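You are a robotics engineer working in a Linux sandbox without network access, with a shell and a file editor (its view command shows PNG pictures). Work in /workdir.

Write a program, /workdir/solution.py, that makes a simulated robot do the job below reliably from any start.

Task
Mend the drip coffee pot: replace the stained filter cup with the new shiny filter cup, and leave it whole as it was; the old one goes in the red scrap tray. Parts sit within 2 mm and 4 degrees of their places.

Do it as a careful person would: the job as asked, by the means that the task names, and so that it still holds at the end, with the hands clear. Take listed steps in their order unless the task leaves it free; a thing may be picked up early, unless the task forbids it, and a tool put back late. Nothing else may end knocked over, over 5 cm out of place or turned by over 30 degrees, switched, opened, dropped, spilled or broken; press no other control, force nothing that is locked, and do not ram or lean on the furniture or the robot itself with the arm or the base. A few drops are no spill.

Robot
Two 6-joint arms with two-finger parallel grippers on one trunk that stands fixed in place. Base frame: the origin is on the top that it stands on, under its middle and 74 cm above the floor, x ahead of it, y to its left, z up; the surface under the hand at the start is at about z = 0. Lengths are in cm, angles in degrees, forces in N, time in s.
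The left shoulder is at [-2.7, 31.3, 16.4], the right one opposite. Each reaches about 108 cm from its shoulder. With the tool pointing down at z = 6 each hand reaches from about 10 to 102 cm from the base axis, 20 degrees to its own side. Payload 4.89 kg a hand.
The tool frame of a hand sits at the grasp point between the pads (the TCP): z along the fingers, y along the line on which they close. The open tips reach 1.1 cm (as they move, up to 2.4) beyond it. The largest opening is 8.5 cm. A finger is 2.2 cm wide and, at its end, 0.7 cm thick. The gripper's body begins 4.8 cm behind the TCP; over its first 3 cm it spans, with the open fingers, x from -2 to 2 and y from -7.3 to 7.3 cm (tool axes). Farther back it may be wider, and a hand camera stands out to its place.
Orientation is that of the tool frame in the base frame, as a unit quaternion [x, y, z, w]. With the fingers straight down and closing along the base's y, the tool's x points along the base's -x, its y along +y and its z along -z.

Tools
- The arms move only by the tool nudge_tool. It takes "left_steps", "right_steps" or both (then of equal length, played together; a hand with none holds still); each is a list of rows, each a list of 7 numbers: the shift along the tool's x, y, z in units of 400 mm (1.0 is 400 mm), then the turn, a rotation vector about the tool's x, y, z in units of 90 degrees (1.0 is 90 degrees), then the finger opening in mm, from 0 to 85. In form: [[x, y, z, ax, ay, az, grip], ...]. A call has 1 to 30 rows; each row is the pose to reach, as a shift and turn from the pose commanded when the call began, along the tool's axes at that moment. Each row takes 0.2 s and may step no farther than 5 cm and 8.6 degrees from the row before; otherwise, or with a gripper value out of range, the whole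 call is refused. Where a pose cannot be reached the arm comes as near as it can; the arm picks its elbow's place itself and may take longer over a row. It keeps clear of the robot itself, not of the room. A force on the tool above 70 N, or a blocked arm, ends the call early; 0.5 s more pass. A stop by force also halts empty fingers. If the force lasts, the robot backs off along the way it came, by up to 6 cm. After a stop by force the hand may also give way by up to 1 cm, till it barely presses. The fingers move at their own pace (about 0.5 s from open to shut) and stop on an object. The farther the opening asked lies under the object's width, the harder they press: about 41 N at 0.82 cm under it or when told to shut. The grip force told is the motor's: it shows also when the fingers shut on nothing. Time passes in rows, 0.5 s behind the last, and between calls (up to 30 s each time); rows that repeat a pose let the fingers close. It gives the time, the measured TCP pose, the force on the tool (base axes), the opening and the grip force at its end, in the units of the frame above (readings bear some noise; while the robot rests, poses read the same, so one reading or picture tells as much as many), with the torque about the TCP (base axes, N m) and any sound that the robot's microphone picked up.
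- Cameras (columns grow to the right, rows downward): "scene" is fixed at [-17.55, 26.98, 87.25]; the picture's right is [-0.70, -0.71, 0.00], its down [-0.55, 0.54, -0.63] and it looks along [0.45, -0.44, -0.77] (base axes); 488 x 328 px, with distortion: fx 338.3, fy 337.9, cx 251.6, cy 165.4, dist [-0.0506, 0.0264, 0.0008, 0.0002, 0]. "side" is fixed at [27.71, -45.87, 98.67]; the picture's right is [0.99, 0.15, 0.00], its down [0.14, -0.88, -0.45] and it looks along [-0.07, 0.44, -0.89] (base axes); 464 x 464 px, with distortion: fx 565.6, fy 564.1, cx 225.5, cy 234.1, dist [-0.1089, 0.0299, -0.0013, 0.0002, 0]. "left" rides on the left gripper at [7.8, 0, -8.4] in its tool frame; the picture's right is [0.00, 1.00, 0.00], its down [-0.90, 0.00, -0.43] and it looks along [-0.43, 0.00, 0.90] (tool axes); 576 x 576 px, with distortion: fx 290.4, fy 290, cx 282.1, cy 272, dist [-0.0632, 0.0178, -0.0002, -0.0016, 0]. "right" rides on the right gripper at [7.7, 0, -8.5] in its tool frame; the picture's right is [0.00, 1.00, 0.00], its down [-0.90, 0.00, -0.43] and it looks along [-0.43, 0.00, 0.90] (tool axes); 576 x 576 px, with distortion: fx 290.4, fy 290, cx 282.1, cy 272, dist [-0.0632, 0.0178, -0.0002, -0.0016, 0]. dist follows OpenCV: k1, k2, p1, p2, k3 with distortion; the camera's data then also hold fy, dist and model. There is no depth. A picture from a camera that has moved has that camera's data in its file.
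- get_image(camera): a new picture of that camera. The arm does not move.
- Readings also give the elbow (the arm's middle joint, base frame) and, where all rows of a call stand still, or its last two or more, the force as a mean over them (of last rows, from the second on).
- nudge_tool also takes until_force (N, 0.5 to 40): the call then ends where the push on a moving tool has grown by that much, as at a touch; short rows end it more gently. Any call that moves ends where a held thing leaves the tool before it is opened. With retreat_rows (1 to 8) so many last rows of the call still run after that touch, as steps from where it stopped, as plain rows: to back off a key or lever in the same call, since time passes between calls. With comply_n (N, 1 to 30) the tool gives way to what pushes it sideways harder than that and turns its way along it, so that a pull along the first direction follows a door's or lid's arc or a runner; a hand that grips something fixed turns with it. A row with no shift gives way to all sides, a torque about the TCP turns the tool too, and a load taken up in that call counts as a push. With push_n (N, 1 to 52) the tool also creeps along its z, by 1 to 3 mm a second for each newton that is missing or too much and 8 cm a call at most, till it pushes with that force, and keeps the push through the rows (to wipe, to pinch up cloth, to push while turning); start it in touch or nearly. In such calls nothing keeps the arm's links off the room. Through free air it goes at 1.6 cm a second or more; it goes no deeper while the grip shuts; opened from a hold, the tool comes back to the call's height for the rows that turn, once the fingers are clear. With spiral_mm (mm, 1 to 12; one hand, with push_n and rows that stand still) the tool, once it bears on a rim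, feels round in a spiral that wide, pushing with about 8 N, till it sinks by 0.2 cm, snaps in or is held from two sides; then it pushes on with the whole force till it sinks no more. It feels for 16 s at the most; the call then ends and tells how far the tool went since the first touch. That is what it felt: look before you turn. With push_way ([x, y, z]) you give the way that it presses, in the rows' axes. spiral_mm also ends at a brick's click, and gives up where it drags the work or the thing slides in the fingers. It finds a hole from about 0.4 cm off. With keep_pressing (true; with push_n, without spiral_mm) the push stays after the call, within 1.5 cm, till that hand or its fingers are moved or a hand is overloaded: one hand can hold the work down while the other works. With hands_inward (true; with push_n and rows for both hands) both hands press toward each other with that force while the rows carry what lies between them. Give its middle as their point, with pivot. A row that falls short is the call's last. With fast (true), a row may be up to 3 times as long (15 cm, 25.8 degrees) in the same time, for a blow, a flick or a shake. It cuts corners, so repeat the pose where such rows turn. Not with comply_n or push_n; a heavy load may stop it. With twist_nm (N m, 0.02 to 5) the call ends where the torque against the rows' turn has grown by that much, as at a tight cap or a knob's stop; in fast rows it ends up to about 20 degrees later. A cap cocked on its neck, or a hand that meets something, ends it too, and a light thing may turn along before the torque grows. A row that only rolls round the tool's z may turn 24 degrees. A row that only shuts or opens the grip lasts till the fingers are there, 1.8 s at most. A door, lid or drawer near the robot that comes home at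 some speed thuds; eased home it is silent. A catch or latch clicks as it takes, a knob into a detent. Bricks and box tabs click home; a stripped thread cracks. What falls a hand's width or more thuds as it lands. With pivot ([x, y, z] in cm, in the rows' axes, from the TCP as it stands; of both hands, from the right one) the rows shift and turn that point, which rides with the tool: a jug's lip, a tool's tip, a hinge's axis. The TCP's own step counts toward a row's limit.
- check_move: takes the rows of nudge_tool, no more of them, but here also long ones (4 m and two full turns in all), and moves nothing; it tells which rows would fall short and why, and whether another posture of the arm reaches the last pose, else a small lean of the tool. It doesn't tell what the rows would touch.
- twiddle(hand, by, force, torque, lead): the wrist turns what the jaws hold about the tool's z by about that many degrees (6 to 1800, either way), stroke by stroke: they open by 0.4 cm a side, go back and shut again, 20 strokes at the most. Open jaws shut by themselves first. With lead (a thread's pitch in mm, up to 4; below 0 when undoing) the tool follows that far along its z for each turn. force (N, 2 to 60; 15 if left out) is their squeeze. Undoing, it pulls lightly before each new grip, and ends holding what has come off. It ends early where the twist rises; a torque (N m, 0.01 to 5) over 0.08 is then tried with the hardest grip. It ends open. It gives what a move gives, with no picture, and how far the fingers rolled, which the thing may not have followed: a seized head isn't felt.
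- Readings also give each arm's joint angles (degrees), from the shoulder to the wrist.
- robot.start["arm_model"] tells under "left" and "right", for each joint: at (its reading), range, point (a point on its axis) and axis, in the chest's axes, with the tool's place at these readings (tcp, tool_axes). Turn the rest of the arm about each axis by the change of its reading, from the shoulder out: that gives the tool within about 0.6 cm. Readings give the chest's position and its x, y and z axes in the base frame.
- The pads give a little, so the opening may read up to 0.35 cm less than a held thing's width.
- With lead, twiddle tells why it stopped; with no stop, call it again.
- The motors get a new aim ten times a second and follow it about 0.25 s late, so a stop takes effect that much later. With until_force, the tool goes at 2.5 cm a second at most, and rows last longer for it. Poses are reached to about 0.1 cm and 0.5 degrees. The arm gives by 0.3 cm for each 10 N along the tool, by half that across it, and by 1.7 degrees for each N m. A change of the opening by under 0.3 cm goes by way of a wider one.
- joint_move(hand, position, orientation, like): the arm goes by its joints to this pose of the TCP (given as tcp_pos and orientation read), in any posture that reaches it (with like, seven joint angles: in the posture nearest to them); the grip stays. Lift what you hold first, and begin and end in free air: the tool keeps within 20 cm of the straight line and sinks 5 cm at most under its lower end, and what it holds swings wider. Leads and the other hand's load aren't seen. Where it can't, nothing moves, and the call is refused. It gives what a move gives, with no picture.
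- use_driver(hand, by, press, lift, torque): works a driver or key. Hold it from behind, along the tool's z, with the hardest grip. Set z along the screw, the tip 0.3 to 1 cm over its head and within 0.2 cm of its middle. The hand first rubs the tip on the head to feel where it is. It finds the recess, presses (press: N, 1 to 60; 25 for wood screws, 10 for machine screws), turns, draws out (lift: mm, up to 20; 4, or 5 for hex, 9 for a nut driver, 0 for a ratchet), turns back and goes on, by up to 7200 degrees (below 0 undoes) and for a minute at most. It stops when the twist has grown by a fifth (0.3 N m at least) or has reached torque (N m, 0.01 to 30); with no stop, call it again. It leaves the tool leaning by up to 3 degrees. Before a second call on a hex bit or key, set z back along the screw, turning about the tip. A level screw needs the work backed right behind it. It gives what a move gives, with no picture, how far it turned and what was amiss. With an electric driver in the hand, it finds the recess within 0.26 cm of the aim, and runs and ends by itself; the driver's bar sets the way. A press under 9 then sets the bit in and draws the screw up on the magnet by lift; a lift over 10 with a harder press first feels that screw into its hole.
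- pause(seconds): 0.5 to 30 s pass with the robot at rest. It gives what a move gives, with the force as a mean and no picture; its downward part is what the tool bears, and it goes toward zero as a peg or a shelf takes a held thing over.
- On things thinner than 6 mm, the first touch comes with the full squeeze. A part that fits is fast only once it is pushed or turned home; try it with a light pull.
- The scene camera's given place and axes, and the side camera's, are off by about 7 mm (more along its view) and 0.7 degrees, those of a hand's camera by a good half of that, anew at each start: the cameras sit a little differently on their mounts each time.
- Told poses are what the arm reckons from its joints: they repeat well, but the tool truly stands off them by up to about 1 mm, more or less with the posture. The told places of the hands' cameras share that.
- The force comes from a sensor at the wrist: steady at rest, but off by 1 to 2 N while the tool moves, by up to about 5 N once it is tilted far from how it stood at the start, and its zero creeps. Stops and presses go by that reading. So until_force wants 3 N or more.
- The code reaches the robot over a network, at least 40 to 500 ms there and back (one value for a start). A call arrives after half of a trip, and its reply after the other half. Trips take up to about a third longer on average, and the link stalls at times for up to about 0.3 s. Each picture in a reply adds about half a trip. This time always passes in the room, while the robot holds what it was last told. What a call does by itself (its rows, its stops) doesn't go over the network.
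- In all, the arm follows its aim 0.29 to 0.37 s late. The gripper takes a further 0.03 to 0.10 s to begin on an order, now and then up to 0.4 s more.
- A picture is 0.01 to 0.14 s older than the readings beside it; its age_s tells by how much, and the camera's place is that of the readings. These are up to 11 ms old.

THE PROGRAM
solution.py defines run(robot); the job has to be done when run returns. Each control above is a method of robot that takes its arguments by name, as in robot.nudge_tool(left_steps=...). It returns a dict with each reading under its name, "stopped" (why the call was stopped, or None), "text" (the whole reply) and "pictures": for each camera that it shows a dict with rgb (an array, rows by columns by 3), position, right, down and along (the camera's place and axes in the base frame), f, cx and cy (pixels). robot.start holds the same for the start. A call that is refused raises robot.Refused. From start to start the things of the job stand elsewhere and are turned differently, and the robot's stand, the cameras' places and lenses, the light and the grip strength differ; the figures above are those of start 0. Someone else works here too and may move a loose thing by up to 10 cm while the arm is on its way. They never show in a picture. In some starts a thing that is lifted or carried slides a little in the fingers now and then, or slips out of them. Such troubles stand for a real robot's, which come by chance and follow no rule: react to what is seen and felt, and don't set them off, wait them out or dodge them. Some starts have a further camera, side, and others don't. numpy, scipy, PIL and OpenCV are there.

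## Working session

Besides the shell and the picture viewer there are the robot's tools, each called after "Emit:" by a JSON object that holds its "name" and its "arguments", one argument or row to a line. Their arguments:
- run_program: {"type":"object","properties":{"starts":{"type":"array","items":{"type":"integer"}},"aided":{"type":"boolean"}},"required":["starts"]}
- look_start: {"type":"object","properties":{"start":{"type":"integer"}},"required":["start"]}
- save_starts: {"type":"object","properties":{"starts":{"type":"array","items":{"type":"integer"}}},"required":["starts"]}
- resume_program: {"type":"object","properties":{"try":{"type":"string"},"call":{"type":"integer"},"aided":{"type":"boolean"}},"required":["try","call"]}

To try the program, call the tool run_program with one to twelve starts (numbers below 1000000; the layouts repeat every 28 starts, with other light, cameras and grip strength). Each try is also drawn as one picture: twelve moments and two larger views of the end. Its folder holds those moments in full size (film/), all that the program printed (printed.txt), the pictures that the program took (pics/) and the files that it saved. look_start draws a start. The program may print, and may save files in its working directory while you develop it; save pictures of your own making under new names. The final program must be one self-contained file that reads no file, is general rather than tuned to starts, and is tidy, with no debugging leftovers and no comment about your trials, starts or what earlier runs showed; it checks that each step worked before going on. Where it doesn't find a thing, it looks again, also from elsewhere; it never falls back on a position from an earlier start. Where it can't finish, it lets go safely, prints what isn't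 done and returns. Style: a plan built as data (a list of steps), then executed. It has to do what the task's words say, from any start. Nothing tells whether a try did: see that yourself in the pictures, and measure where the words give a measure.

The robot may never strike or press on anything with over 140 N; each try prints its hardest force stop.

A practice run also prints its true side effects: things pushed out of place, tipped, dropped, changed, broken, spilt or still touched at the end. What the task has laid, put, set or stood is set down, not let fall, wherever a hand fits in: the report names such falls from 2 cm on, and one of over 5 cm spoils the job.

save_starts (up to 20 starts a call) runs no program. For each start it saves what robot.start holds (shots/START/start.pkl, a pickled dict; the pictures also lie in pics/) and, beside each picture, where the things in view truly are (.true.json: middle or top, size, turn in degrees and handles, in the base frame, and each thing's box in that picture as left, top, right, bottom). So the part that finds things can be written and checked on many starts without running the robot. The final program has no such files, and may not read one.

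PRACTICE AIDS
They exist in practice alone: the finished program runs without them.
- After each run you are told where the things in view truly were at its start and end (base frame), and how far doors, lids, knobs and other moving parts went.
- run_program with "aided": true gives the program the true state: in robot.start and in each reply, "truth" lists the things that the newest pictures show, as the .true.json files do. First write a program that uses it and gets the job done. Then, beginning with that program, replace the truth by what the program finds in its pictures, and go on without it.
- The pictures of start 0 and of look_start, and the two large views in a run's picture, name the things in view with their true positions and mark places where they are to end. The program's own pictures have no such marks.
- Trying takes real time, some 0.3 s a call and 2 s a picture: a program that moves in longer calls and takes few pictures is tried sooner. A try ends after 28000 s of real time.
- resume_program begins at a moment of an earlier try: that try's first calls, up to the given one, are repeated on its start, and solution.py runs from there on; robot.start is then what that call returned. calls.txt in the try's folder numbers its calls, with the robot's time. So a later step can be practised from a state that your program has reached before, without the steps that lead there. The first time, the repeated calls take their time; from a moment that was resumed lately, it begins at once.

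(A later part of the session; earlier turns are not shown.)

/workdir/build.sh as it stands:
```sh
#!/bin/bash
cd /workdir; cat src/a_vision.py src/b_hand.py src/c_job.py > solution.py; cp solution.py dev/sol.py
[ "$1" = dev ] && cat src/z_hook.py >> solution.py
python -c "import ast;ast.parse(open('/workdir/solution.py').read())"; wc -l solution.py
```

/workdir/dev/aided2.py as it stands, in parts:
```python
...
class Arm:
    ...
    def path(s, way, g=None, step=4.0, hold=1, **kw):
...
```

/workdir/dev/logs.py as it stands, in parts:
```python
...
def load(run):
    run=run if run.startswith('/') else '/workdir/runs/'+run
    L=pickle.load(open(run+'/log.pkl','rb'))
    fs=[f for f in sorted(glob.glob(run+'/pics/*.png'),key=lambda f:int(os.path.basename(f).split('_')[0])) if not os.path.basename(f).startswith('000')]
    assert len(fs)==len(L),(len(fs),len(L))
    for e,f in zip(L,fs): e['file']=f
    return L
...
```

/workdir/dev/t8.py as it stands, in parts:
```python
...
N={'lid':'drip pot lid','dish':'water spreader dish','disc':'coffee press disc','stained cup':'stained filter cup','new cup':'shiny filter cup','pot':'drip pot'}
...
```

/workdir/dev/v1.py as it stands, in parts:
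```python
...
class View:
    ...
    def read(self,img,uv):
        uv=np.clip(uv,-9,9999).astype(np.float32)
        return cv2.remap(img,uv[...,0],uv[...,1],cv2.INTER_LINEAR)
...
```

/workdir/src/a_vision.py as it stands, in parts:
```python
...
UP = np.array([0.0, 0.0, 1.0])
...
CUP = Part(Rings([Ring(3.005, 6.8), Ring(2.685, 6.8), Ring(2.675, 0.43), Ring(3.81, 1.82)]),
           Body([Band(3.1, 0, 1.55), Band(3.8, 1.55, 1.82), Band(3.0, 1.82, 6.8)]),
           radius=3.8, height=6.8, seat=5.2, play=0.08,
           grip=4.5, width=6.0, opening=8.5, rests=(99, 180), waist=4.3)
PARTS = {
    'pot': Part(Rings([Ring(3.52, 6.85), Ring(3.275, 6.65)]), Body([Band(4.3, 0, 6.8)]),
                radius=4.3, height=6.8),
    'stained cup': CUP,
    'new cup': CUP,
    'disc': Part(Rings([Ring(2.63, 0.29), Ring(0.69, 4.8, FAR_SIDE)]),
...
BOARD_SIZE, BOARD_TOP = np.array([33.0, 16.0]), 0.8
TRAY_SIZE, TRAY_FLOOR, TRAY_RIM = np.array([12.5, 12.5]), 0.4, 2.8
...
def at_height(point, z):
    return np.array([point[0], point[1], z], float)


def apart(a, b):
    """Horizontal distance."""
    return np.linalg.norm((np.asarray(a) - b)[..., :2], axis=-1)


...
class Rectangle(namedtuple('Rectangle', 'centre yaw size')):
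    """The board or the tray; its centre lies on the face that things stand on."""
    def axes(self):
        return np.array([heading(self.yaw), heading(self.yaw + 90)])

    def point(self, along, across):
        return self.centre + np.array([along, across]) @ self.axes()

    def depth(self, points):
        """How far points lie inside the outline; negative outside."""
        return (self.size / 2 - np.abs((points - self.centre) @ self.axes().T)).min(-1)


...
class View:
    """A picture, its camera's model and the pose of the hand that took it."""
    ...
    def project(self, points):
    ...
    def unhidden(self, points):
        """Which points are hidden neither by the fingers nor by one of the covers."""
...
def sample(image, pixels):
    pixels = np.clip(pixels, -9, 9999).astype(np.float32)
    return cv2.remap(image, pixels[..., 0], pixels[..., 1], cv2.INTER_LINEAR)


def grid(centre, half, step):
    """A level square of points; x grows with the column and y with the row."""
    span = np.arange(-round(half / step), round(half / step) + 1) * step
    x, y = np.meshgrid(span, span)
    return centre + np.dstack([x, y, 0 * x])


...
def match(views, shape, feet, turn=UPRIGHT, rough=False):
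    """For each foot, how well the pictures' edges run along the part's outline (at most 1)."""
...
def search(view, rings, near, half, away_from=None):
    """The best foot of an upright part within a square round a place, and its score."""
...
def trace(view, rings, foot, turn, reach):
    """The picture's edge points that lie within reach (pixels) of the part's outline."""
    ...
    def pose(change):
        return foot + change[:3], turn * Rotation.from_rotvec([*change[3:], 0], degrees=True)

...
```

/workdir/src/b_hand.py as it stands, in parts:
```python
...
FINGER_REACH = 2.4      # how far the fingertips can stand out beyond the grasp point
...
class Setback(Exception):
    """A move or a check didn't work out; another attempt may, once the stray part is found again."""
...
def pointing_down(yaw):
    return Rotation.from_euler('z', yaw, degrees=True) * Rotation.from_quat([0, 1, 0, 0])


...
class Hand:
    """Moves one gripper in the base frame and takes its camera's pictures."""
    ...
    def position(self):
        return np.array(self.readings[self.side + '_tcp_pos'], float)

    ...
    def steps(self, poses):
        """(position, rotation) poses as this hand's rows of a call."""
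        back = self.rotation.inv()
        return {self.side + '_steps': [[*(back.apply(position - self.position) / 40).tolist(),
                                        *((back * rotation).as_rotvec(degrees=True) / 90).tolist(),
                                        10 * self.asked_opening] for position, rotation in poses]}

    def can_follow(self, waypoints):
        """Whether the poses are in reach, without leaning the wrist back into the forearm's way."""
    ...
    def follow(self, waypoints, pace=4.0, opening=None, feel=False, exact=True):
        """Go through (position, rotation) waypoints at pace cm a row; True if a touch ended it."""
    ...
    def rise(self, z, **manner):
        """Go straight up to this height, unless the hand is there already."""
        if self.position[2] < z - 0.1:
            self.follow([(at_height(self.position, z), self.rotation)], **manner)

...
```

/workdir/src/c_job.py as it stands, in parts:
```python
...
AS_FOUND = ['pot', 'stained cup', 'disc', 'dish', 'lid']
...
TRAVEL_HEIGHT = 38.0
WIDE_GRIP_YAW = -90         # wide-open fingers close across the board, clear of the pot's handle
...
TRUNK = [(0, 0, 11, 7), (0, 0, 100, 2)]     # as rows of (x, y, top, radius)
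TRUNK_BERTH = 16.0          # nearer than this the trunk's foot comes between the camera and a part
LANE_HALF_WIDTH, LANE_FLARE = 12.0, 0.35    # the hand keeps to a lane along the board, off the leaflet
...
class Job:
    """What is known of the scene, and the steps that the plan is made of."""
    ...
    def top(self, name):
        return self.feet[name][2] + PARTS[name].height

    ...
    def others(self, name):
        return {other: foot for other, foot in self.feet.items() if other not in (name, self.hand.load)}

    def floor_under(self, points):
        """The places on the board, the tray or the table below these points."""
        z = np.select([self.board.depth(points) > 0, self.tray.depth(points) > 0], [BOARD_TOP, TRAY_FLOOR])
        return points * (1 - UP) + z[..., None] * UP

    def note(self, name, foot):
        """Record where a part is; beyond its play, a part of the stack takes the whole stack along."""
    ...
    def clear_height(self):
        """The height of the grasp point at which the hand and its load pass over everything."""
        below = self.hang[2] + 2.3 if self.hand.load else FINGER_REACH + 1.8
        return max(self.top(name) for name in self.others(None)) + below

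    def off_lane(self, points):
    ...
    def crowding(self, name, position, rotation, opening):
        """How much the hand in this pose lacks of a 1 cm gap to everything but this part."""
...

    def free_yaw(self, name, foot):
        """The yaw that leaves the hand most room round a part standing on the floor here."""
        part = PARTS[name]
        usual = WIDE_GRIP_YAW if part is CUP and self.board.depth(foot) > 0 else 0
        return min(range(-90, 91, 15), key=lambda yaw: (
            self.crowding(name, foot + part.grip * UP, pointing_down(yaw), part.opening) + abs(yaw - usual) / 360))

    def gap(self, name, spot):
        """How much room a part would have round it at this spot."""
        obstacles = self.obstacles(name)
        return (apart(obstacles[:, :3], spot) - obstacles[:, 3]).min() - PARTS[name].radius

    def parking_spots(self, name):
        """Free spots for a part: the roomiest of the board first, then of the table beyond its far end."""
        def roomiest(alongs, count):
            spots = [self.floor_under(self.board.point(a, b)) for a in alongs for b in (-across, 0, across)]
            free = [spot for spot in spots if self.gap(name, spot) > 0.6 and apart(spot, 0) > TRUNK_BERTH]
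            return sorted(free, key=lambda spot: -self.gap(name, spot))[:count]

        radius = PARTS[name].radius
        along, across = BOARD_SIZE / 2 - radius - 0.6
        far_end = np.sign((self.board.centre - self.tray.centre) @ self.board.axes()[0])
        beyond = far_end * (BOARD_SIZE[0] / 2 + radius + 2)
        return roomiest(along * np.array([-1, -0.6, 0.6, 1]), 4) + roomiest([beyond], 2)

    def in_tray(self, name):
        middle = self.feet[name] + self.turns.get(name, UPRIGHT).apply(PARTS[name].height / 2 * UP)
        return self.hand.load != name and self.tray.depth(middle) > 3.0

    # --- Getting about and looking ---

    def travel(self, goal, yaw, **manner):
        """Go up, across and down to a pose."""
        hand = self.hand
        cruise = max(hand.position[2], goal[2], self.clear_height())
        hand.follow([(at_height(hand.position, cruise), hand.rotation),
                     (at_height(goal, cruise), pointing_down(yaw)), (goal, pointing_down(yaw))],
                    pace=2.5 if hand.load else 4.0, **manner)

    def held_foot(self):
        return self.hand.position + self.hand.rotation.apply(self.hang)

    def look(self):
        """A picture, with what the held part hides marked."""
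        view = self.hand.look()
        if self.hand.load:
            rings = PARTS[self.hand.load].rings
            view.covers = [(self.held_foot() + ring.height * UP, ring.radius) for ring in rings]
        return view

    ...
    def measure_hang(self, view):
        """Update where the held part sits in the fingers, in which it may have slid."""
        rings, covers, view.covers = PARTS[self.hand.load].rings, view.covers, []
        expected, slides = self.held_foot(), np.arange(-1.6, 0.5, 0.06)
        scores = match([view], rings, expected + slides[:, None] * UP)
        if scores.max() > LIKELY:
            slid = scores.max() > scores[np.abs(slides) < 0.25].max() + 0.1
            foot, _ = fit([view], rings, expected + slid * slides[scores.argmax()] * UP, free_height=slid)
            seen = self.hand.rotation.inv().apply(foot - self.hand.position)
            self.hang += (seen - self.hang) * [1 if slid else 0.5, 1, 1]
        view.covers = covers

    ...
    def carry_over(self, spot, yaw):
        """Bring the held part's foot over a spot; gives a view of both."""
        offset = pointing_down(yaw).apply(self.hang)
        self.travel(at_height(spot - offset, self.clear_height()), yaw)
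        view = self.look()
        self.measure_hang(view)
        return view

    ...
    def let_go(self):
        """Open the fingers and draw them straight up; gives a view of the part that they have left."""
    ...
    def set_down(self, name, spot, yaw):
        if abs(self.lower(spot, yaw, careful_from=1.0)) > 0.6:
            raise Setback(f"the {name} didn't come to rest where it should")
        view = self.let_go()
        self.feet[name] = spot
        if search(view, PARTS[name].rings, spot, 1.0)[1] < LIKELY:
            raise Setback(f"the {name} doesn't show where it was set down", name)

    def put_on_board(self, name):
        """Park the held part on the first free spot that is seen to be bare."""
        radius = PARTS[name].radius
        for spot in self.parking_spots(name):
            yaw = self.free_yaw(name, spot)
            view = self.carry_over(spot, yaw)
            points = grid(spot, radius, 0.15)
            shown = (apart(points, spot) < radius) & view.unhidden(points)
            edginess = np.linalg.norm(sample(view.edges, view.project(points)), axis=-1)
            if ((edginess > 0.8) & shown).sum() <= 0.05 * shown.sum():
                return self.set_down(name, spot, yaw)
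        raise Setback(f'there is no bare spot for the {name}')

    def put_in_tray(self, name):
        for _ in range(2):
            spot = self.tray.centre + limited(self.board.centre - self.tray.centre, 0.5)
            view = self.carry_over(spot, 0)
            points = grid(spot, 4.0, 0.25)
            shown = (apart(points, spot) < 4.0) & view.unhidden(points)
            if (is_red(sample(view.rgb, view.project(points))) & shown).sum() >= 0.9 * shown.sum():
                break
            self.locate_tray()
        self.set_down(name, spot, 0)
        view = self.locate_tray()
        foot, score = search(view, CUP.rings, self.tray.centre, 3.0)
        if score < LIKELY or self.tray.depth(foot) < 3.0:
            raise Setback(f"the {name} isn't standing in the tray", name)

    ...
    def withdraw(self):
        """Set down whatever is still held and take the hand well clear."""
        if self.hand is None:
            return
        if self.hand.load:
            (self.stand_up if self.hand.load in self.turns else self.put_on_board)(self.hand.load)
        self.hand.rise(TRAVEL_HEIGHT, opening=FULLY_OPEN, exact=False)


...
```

```bash
cd /workdir; python - <<'EOF'
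import glob,re
out=[]
for f in sorted(glob.glob('runs/*/trace.txt')):
    prev=None
    for l in open(f):
        m=re.search(r'op ([\d.]+) .*HELD err \[([^\]]*)\] tilt (\d+)',l)
        if not m: prev=None if re.match(r'\d+ (?!PIC)',l) else prev; continue
        if 'askew' in l or 'stand_up' in l: prev=None; continue
        e=[float(x) for x in m[2].split()]
        if prev is not None and e[2]-prev>0.3 and int(m[3])<4: out.append(f"{f.split('/')[1]} {l.split()[1].split('/')[-1]} op{m[1]} dz{e[2]-prev:.1f}")
        prev=e[2]
print(len(glob.glob('runs/*/trace.txt')),'runs'); print(*out,sep='\n')
EOF
cat src/a_vision.py src/b_hand.py > solution.py; cat >> solution.py <<'EOF'
def run(robot):
    class R:
        start=dict(robot.start,**{'chest axes':np.eye(3),'chest position':np.zeros(3),'arm_model':{'left':{'point':[[6,42,0]]}}})
    h=Hand(R,'left'); h.robot=robot; print(h.position,robot.start['right_joint angles'],robot.start['left_joint angles'])
    for x,y in ((15.2,-33.4),(12,-30),(18,-38),(7,-27),(22,-42)):
        s=''
        for yaw in range(-90,91,30):
            w=[(np.array([x,y,z]),pointing_down(yaw)) for z in (20,3.3)]
            t=robot.check_move(**h.steps(w))['text']; s+=' %d:%s'%(yaw,'ok' if 'every row is in reach' in t else 'NO')
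            if (x,yaw)==(15.2,-90): print(t[:400])
        print(x,y,s)
EOF
```

```text
45 runs
014_start28 lower op1.8 dz0.3
015_start40 lower op1.79 dz0.4
015_start42 lower op1.8 dz0.3
015_start45 lower op1.78 dz0.5
015_start48 lower op1.79 dz0.3
015_start49 lower op1.79 dz0.3
015_start50 lower op1.8 dz0.5
015_start51 lower op1.8 dz0.5
030_start25 pick op6.0 dz2.5
```

Emit:
{"name": "resume_program", "arguments": {
  "try": "030_start19",
  "call": 122,
  "aided": true
}}

```text
start 19: the program ran to its end; ended at 294 s after 35 calls; force stops 0; side effects: none; picture: runs/031_start19/film.png
truly, at the start (base frame, cm): drip pot middle [15.7, -11.6, 4.2], turned -90.0 degrees; shiny filter cup middle [18.7, -23.9, 4.2], turned -180.0 degrees; drip pot lid middle [15.7, -11.5, 14.5], turned -90.0 degrees; stained filter cup middle [15.7, -11.5, 9.4], turned -90.0 degrees; scrap top [16.5, 15.3, 0.4], turned -75.0 degrees; dial middle [70.0, -14.0, 20.8], turned to 0.0 degrees (shut 0.0, open 355.0); kitchen timer middle [70.0, -14.0, 17.7], turned 0.0 degrees; drip coffee pot leaflet middle [39.0, -4.5, 13.3], turned -100.0 degrees; empty can middle [87.0, -10.0, 21.9], turned 0.0 degrees; empty can middle [84.0, -23.0, 21.9], turned 0.0 degrees; kitchen scale middle [73.0, -40.0, 16.9], turned 0.0 degrees; kitchen scale tare button middle [78.5, -48.6, 17.9], slid to -0.0 (shut 0.0, open 0.2)
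truly, at the end (base frame, cm): drip pot middle [15.7, -11.6, 4.2], turned -90.0 degrees; shiny filter cup middle [15.7, -11.6, 9.4], turned -90.0 degrees; coffee press disc middle [15.2, -33.4, 2.5], turned -120.0 degrees; water spreader dish middle [11.2, -24.7, 2.1], turned -89.0 degrees; drip pot lid middle [19.3, 0.6, 3.1], turned -90.0 degrees; stained filter cup middle [16.6, 14.8, 3.8], turned -91.0 degrees; scrap top [16.5, 15.3, 0.4], turned -75.0 degrees; drip coffee pot leaflet middle [39.0, -4.5, 13.3], turned -100.0 degrees; coffee board middle [15.7, -11.5, 0.4], turned -90.0 degrees; red scrap tray middle [16.5, 15.3, 1.4], turned -75.0 degrees
truly, parts that move: dial turns from 0 (shut) to 355 (open) degrees: 0 at the start, 0 to 0 on the way, 0 at the end; kitchen scale tare button slides from 0 (shut) to 2 (open) mm: -0 at the start, -0 to -0 on the way, -0 at the end; bag clip jaw turns from 0 (shut) to 110 (open) degrees: -0 at the start, -0 to -0 on the way, -0 at the end
[ 18.44 -11.86  32.96] [-136.2, -3.3, 0.0, 82.3, 79.0, 89.8, -43.0] [62.9, 6.0, 0.0, 86.2, 92.2, 89.9, 62.6]
left hand would fall short: row 2 (row 2: the arm would meet the other arm; short by 10.2 cm and 0.0 degrees; no clear posture reaches the last pose from here)
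15.2 -33.4  -90:NO -60:NO -30:NO 0:NO 30:NO 60:NO 90:NO
12 -30  -90:ok -60:NO -30:NO 0:NO 30:NO 60:NO 90:NO
18 -38  -90:NO -60:NO -30:NO 0:NO 30:NO 60:NO 90:NO
7 -27  -90:ok -60:ok -30:NO 0:NO 30:NO 60:NO 90:NO
22 -42  -90:NO -60:NO -30:NO 0:NO 30:NO 60:NO 90:NO
```

```bash
cd /workdir; cp dev/final_v1.py solution.py; ls -d runs/03*
```

```text
runs/030_start18
runs/030_start19
runs/030_start22
runs/030_start24
runs/030_start25
runs/030_start27
runs/031_start19
```

```bash
cd /workdir; python - <<'EOF'
def rep(a,b):
    global s
    assert s.count(a)==1,(s.count(a),a)
    s=s.replace(a,b)
p='src/c_job.py'; s=open(p).read()
rep("TRUNK_BERTH = 16.0 ","TRUNK_BERTH = 13.0 ")
rep('''        """The height of the grasp point at which the hand and its load pass over everything."""
        below = self.hang[2] + 2.3 if self.hand.load else FINGER_REACH + 1.8
        return max(self.top(name) for name in self.others(None)) + below
''','''        """The grasp point's height at which the hand passes over everything, however its load has slid."""
        below = PARTS[self.hand.load].height + 0.7 if self.hand.load else 1.8
        return max(self.top(name) for name in self.others(None)) + FINGER_REACH + below
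''')
a=s.index('    def free_yaw'); b=s.index('    def gap')
s=s[:a]+'''    def free_yaw(self, name, foot):
        """The yaw within reach that leaves the hand most room round a part standing on the floor here."""
        part = PARTS[name]
        grasp, usual = foot + part.grip * UP, WIDE_GRIP_YAW if part is CUP and self.board.depth(foot) > 0 else 0
        yaws = sorted(range(-90, 91, 15), key=lambda yaw: (
            self.crowding(name, grasp, pointing_down(yaw), part.opening) + abs(yaw - usual) / 360))
        return next((yaw for yaw in yaws if self.hand.can_follow(self.route(grasp, yaw))), yaws[0])

'''+s[b:]
a=s.index('    def parking_spots'); b=s.index('    def in_tray')
s=s[:a]+'''    def parking_spots(self, name):
        """Free spots for a part: the roomiest of the board first, then of the table beyond its far end."""
        def roomiest(alongs, count):
            spots = [self.floor_under(self.board.point(a, b))
                     for a in alongs for b in np.linspace(-across, across, 41)]
            free = []
            for spot in sorted(spots, key=lambda spot: -self.gap(name, spot)):
                if self.gap(name, spot) > 0.5 and apart(spot, 0) > TRUNK_BERTH:
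                    free += [spot] * all(apart(spot, other) > 4 for other in free)
            return free[:count]

        radius = PARTS[name].radius
        along, across = BOARD_SIZE / 2 - radius - [0.6, 0]
        far_end = np.sign((self.board.centre - self.tray.centre) @ self.board.axes()[0])
        beyond = far_end * (BOARD_SIZE[0] / 2 + radius + 1.5)
        return roomiest(along * np.array([-1, -0.6, 0.6, 1]), 4) + roomiest([beyond], 2)

'''+s[b:]
rep('''                if self.gap(name, spot) > 0.5 and apart(spot, 0) > TRUNK_BERTH:
                    free += [spot] * all(apart(spot, other) > 4 for other in free)
''','''                distinct = all(apart(spot, other) > 4 for other in free)
                if distinct and self.gap(name, spot) > 0.5 and apart(spot, 0) > TRUNK_BERTH:
                    free.append(spot)
''')
a=s.index('    def travel'); b=s.index('    def held_foot')
s=s[:a]+'''    def route(self, goal, yaw):
        """Waypoints up, across and down to a pose."""
        hand, rotation = self.hand, pointing_down(yaw)
        cruise = max(hand.position[2], goal[2], self.clear_height())
        return [(at_height(hand.position, cruise), hand.rotation), (at_height(goal, cruise), rotation),
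                (goal, rotation)]

    def travel(self, goal, yaw, **manner):
        self.hand.follow(self.route(goal, yaw), pace=2.5 if self.hand.load else 4.0, **manner)

'''+s[b:]
rep('''        rings, covers, view.covers = PARTS[self.hand.load].rings, view.covers, []
        expected, slides = self.held_foot(), np.arange(-1.6, 0.5, 0.06)
''','''        part, expected = PARTS[self.hand.load], self.held_foot()
        rings, covers, view.covers = part.rings, view.covers, []
        slides = self.hang[2] - np.arange(part.grip - 0.5, part.height + FINGER_REACH, 0.06)
''')
rep("scores[np.abs(slides) < 0.25].max() + 0.1","scores[np.abs(slides) < 0.25].max(initial=0) + 0.1")
a=s.index('    def put_on_board'); b=s.index('    def put_in_tray')
s=s[:a]+'''    def put_on_board(self, name):
        """Park the held part on the first free spot that is seen to be bare, or else on the barest."""
        radius, seen = PARTS[name].radius, []
        for spot in self.parking_spots(name):
            yaw = self.free_yaw(name, spot)
            view = self.carry_over(spot, yaw)
            points = grid(spot, radius, 0.15)
            shown = (apart(points, spot) < radius) & view.unhidden(points) & (abs(self.board.depth(points)) > 0.8)
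            edgy = np.linalg.norm(sample(view.edges, view.project(points)), axis=-1) > 0.8
            seen.append(((edgy & shown).sum() / max(shown.sum(), 1), spot, yaw))
            if seen[-1][0] <= 0.05:
                break
        if not seen:
            raise Setback(f'there is no free spot for the {name}')
        _, spot, yaw = min(seen, key=lambda option: option[0])
        self.set_down(name, spot, yaw)

'''+s[b:]
rep('''        if self.hand.load:
            (self.stand_up if self.hand.load in self.turns else self.put_on_board)(self.hand.load)
        self.hand.rise(TRAVEL_HEIGHT''','''        name = self.hand.load
        if name:
            try:
                (self.stand_up if name in self.turns else self.put_on_board)(name)
            except Setback:
                if self.hand.load:
                    self.hand.follow([(at_height(self.hand.position, 0), self.hand.rotation)], pace=0.5, feel=True)
                    self.let_go()
        self.hand.rise(TRAVEL_HEIGHT''')
rep('''"""Set down whatever is still held and take the hand well clear."""''','''"""Set down whatever is still held, if need be right where it is, and take the hand well clear."""''')
open(p,'w').write(s)
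EOF
./build.sh dev; cat > dev/t12.py <<'EOF'
import sys,glob,os; sys.path[:0]=['dev']
from sol import *; from logs import *; from t8 import N
from collections import defaultdict
R=defaultdict(list)
for f in sorted(glob.glob('runs/01[5-9]*/log.pkl')+glob.glob('runs/0[23]*/log.pkl')):
    for e in load(f.split('/')[1]):
        if e['tag'].endswith('carry_over/look') and e['truth']:
            n=e['held']; T={t['name']:t for t in e['truth']}.get(N[n])
            if not T or T['tilt']>3: continue
            Q=Rotation.from_quat(e['q']); v=View(pic(e),e['mount'],(e['p'],Q,e['opening']))
            j=Job.__new__(Job); j.hand=type('H',(),dict(load=n,position=e['p'],rotation=Q))(); j.hang=np.array(e['hang'],float); h=j.hang.copy(); j.measure_hang(v)
            err=j.held_foot()-np.r_[T['centre'][:2],T['centre'][2]-PARTS[n].height/2]; R[n].append(err)
            if abs(err).max()>0.25 or (abs(j.hang-h).max()>0.7 and len(R[n])%3==0): print(f.split('/')[1],n,'hang',h,j.hang,'err',err)
for n,r in R.items(): print(n,len(r),'max err',np.abs(r).max(0))
for name,c,yaw,tray,cup in (('A15',(15.7,-11.5),90,(17,15),(18.7,-23.9)),('A16',(15.9,-10.7),90,(16.3,16.1),(18.8,-23.1)),('A22',(21.8,-11.4),88,(26,14),(24.4,-23.8)),('A26',(25.7,-11.5),90,(29,15),(28.7,-23.9)),('B',(39.3,-3.5),90,(37,-33),(36.3,8.9))):
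  for dx in ((-.6,0,.6) if name=='A15' else (0,)):
    j=Job.__new__(Job); j.board=Rectangle(at_height(c,.8)+[dx,0,0],yaw,BOARD_SIZE); j.tray=Rectangle(at_height(tray,.4),0,TRAY_SIZE); j.feet={}; j.stack=list(AS_FOUND); j.off_axis=dict.fromkeys(PARTS,np.zeros(3))
    H=lambda y:type('H',(),dict(load=None,base=np.array([6,y,0.]),position=np.array([20,0,30.]),rotation=pointing_down(0),can_follow=lambda s,w:True))(); j.hands={'left':H(42),'right':H(-42)}; j.hand=j.hands['left']
    j.note('lid',at_height(c,12.2)); j.note('new cup',at_height(cup,.8)); o=[]
    for n in('lid','dish','disc'):
        j.stack.remove(n); S=j.parking_spots(n); j.feet[n]=S[0]; y=j.free_yaw(n,S[0]); o.append('%s %s gap %.1f yaw %d crowd %.1f (%d)'%(n,S[0].round(1),j.gap(n,S[0]),y,j.crowding(n,S[0]+PARTS[n].grip*UP,pointing_down(y),2.5),len(S)))
    j.feet['stained cup']=j.tray.centre
    print(name,*o,'cup yaw %d'%j.free_yaw('new cup',j.feet['new cup']),len(j.parking_spots('new cup')),sep=' | ')
EOF
python dev/t12.py
```

```text
1457 solution.py
015_start40 lid hang [0.04 0.   5.6 ] [-0.02  0.05  5.6 ] err [-0.01  0.07 -0.26]
015_start41 lid hang [-0.   0.   5.6] [-0.09 -0.02  5.59] err [ 0.1  -0.06 -0.25]
015_start42 lid hang [0.01 0.   5.6 ] [-0.05  0.07  5.6 ] err [-0.07  0.09 -0.31]
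015_start43 lid hang [-0.07  0.    5.6 ] [-0.1  -0.02  5.6 ] err [ 0.03  0.01 -0.29]
015_start45 lid hang [-0.01  0.    5.6 ] [-0.04 -0.01  5.6 ] err [ 0.1  -0.04 -0.3 ]
015_start46 lid hang [0.01 0.   5.6 ] [-0.03  0.02  5.6 ] err [ 0.06  0.04 -0.26]
015_start47 lid hang [-0.05  0.    5.6 ] [-0.09 -0.08  5.6 ] err [ 0.01 -0.04 -0.31]
015_start48 lid hang [-0.04  0.    5.6 ] [-0.01  0.03  5.6 ] err [-0.02  0.05 -0.28]
015_start50 lid hang [-0.03  0.    5.6 ] [0.   0.09 5.6 ] err [ 0.01  0.06 -0.28]
015_start51 lid hang [-0.   0.   5.6] [ 0.04 -0.08  5.6 ] err [ 0.06 -0.02 -0.3 ]
016_start44 lid hang [-0.01  0.    5.6 ] [-0.04 -0.    5.6 ] err [ 0.06 -0.1  -0.31]
016_start51 lid hang [-0.04  0.    5.6 ] [-0.   -0.08  5.6 ] err [ 0.02 -0.13 -0.29]
030_start22 lid hang [ 0.01 -0.04  5.35] [ 0.03 -0.03  5.35] err [ 0.03 -0.02 -0.25]
030_start25 new cup hang [0.01 0.   4.57] [0.15 0.01 6.98] err [-0.14 -0.02  0.05]
030_start25 new cup hang [0.01 0.   4.57] [ 0.12 -0.01  6.99] err [-0.08 -0.05 -0.01]
030_start25 new cup hang [0.01 0.   4.57] [ 0.18 -0.1   7.04] err [-0.14 -0.11 -0.03]
030_start25 new cup hang [0.01 0.   4.57] [ 0.09 -0.12  7.04] err [-0.06 -0.08 -0.  ]
030_start25 new cup hang [0.01 0.   4.57] [ 0.17 -0.1   7.04] err [-0.16 -0.07  0.06]
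030_start25 new cup hang [0.01 0.   4.57] [ 0.15 -0.02  7.05] err [-0.08 -0.09  0.04]
030_start25 new cup hang [0.01 0.   4.57] [ 0.12 -0.02  7.04] err [-0.08 -0.06  0.07]
030_start25 new cup hang [0.01 0.   4.57] [ 0.11 -0.08  7.21] err [-0.19 -0.04  0.09]
030_start25 new cup hang [0.01 0.   4.57] [ 0.07 -0.01  7.24] err [-0.11  0.01  0.02]
lid 68 max err [0.16 0.16 0.31]
dish 69 max err [0.14 0.13 0.09]
disc 66 max err [0.14 0.16 0.1 ]
stained cup 32 max err [0.15 0.11 0.1 ]
new cup 59 max err [0.21 0.14 0.09]
A15 | lid [19.6  0.9  0.8] gap 2.3 yaw 0 crowd 0.0 (4) | dish [ 10.2 -24.3   0.8] gap 1.6 yaw 0 crowd 4.9 (4) | disc [12.9  1.8  0.8] gap 0.6 yaw -15 crowd 2.9 (2) | cup yaw -90 | 2
A15 | lid [20.2  0.9  0.8] gap 2.7 yaw 0 crowd 0.0 (3) | dish [ 10.8 -24.3   0.8] gap 1.0 yaw 0 crowd 4.9 (5) | disc [13.   1.8  0.8] gap 1.2 yaw 0 crowd 2.9 (3) | cup yaw -90 | 2
A15 | lid [20.8  0.9  0.8] gap 3.0 yaw 0 crowd 0.0 (4) | dish [13.1  1.3  0.8] gap 1.1 yaw -45 crowd 3.0 (3) | disc [ 10.9 -24.8   0.8] gap 1.4 yaw 0 crowd 2.7 (4) | cup yaw -90 | 2
A16 | lid [20.4  1.7  0.8] gap 2.7 yaw 0 crowd 0.0 (4) | dish [ 11.  -23.5   0.8] gap 0.9 yaw 0 crowd 4.8 (5) | disc [12.9  2.6  0.8] gap 1.4 yaw 0 crowd 2.8 (3) | cup yaw -90 | 2
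A22 | lid [17.7  1.1  0.8] gap 2.7 yaw -30 crowd 0.0 (5) | dish [27.1  1.2  0.8] gap 2.8 yaw 0 crowd 0.0 (6) | disc [ 15.9 -24.5   0.8] gap 2.1 yaw 0 crowd 2.7 (4) | cup yaw -90 | 3
A26 | lid [30.2  0.9  0.8] gap 2.7 yaw 0 crowd 0.0 (5) | dish [20.8  1.3  0.8] gap 2.8 yaw -15 crowd 0.0 (6) | disc [ 20.3 -24.8   0.8] gap 2.0 yaw 0 crowd 1.6 (4) | cup yaw -90 | 3
B | lid [ 43.8 -15.9   0.8] gap 2.7 yaw 0 crowd 0.0 (5) | dish [ 34.4 -16.3   0.8] gap 2.8 yaw -15 crowd 0.0 (6) | disc [44.7  9.8  0.8] gap 2.0 yaw 0 crowd 0.0 (4) | cup yaw -90 | 3
```

```bash
cd /workdir; ls; cat build.sh; wc -l src/*.py solution.py; ls runs 2>/dev/null | tail
```

```text
build.sh
dev
mont.py
pics
runs
shots
solution.py
src
src_v1
src_v2
start0
summ.py
#!/bin/bash
cd /workdir; cat src/a_vision.py src/b_hand.py src/c_job.py > solution.py; cp solution.py dev/sol.py
[ "$1" = dev ] && cat src/z_hook.py >> solution.py
python -c "import ast;ast.parse(open('/workdir/solution.py').read())"; wc -l solution.py
   482 src/a_vision.py
   141 src/b_hand.py
   768 src/c_job.py
    25 src/x_drop.py
    35 src/x_tip.py
    66 src/z_hook.py
  1457 solution.py
  2974 total
027_start102
028_start111
029_start102
030_start18
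030_start19
030_start22
030_start24
030_start25
030_start27
031_start19
```

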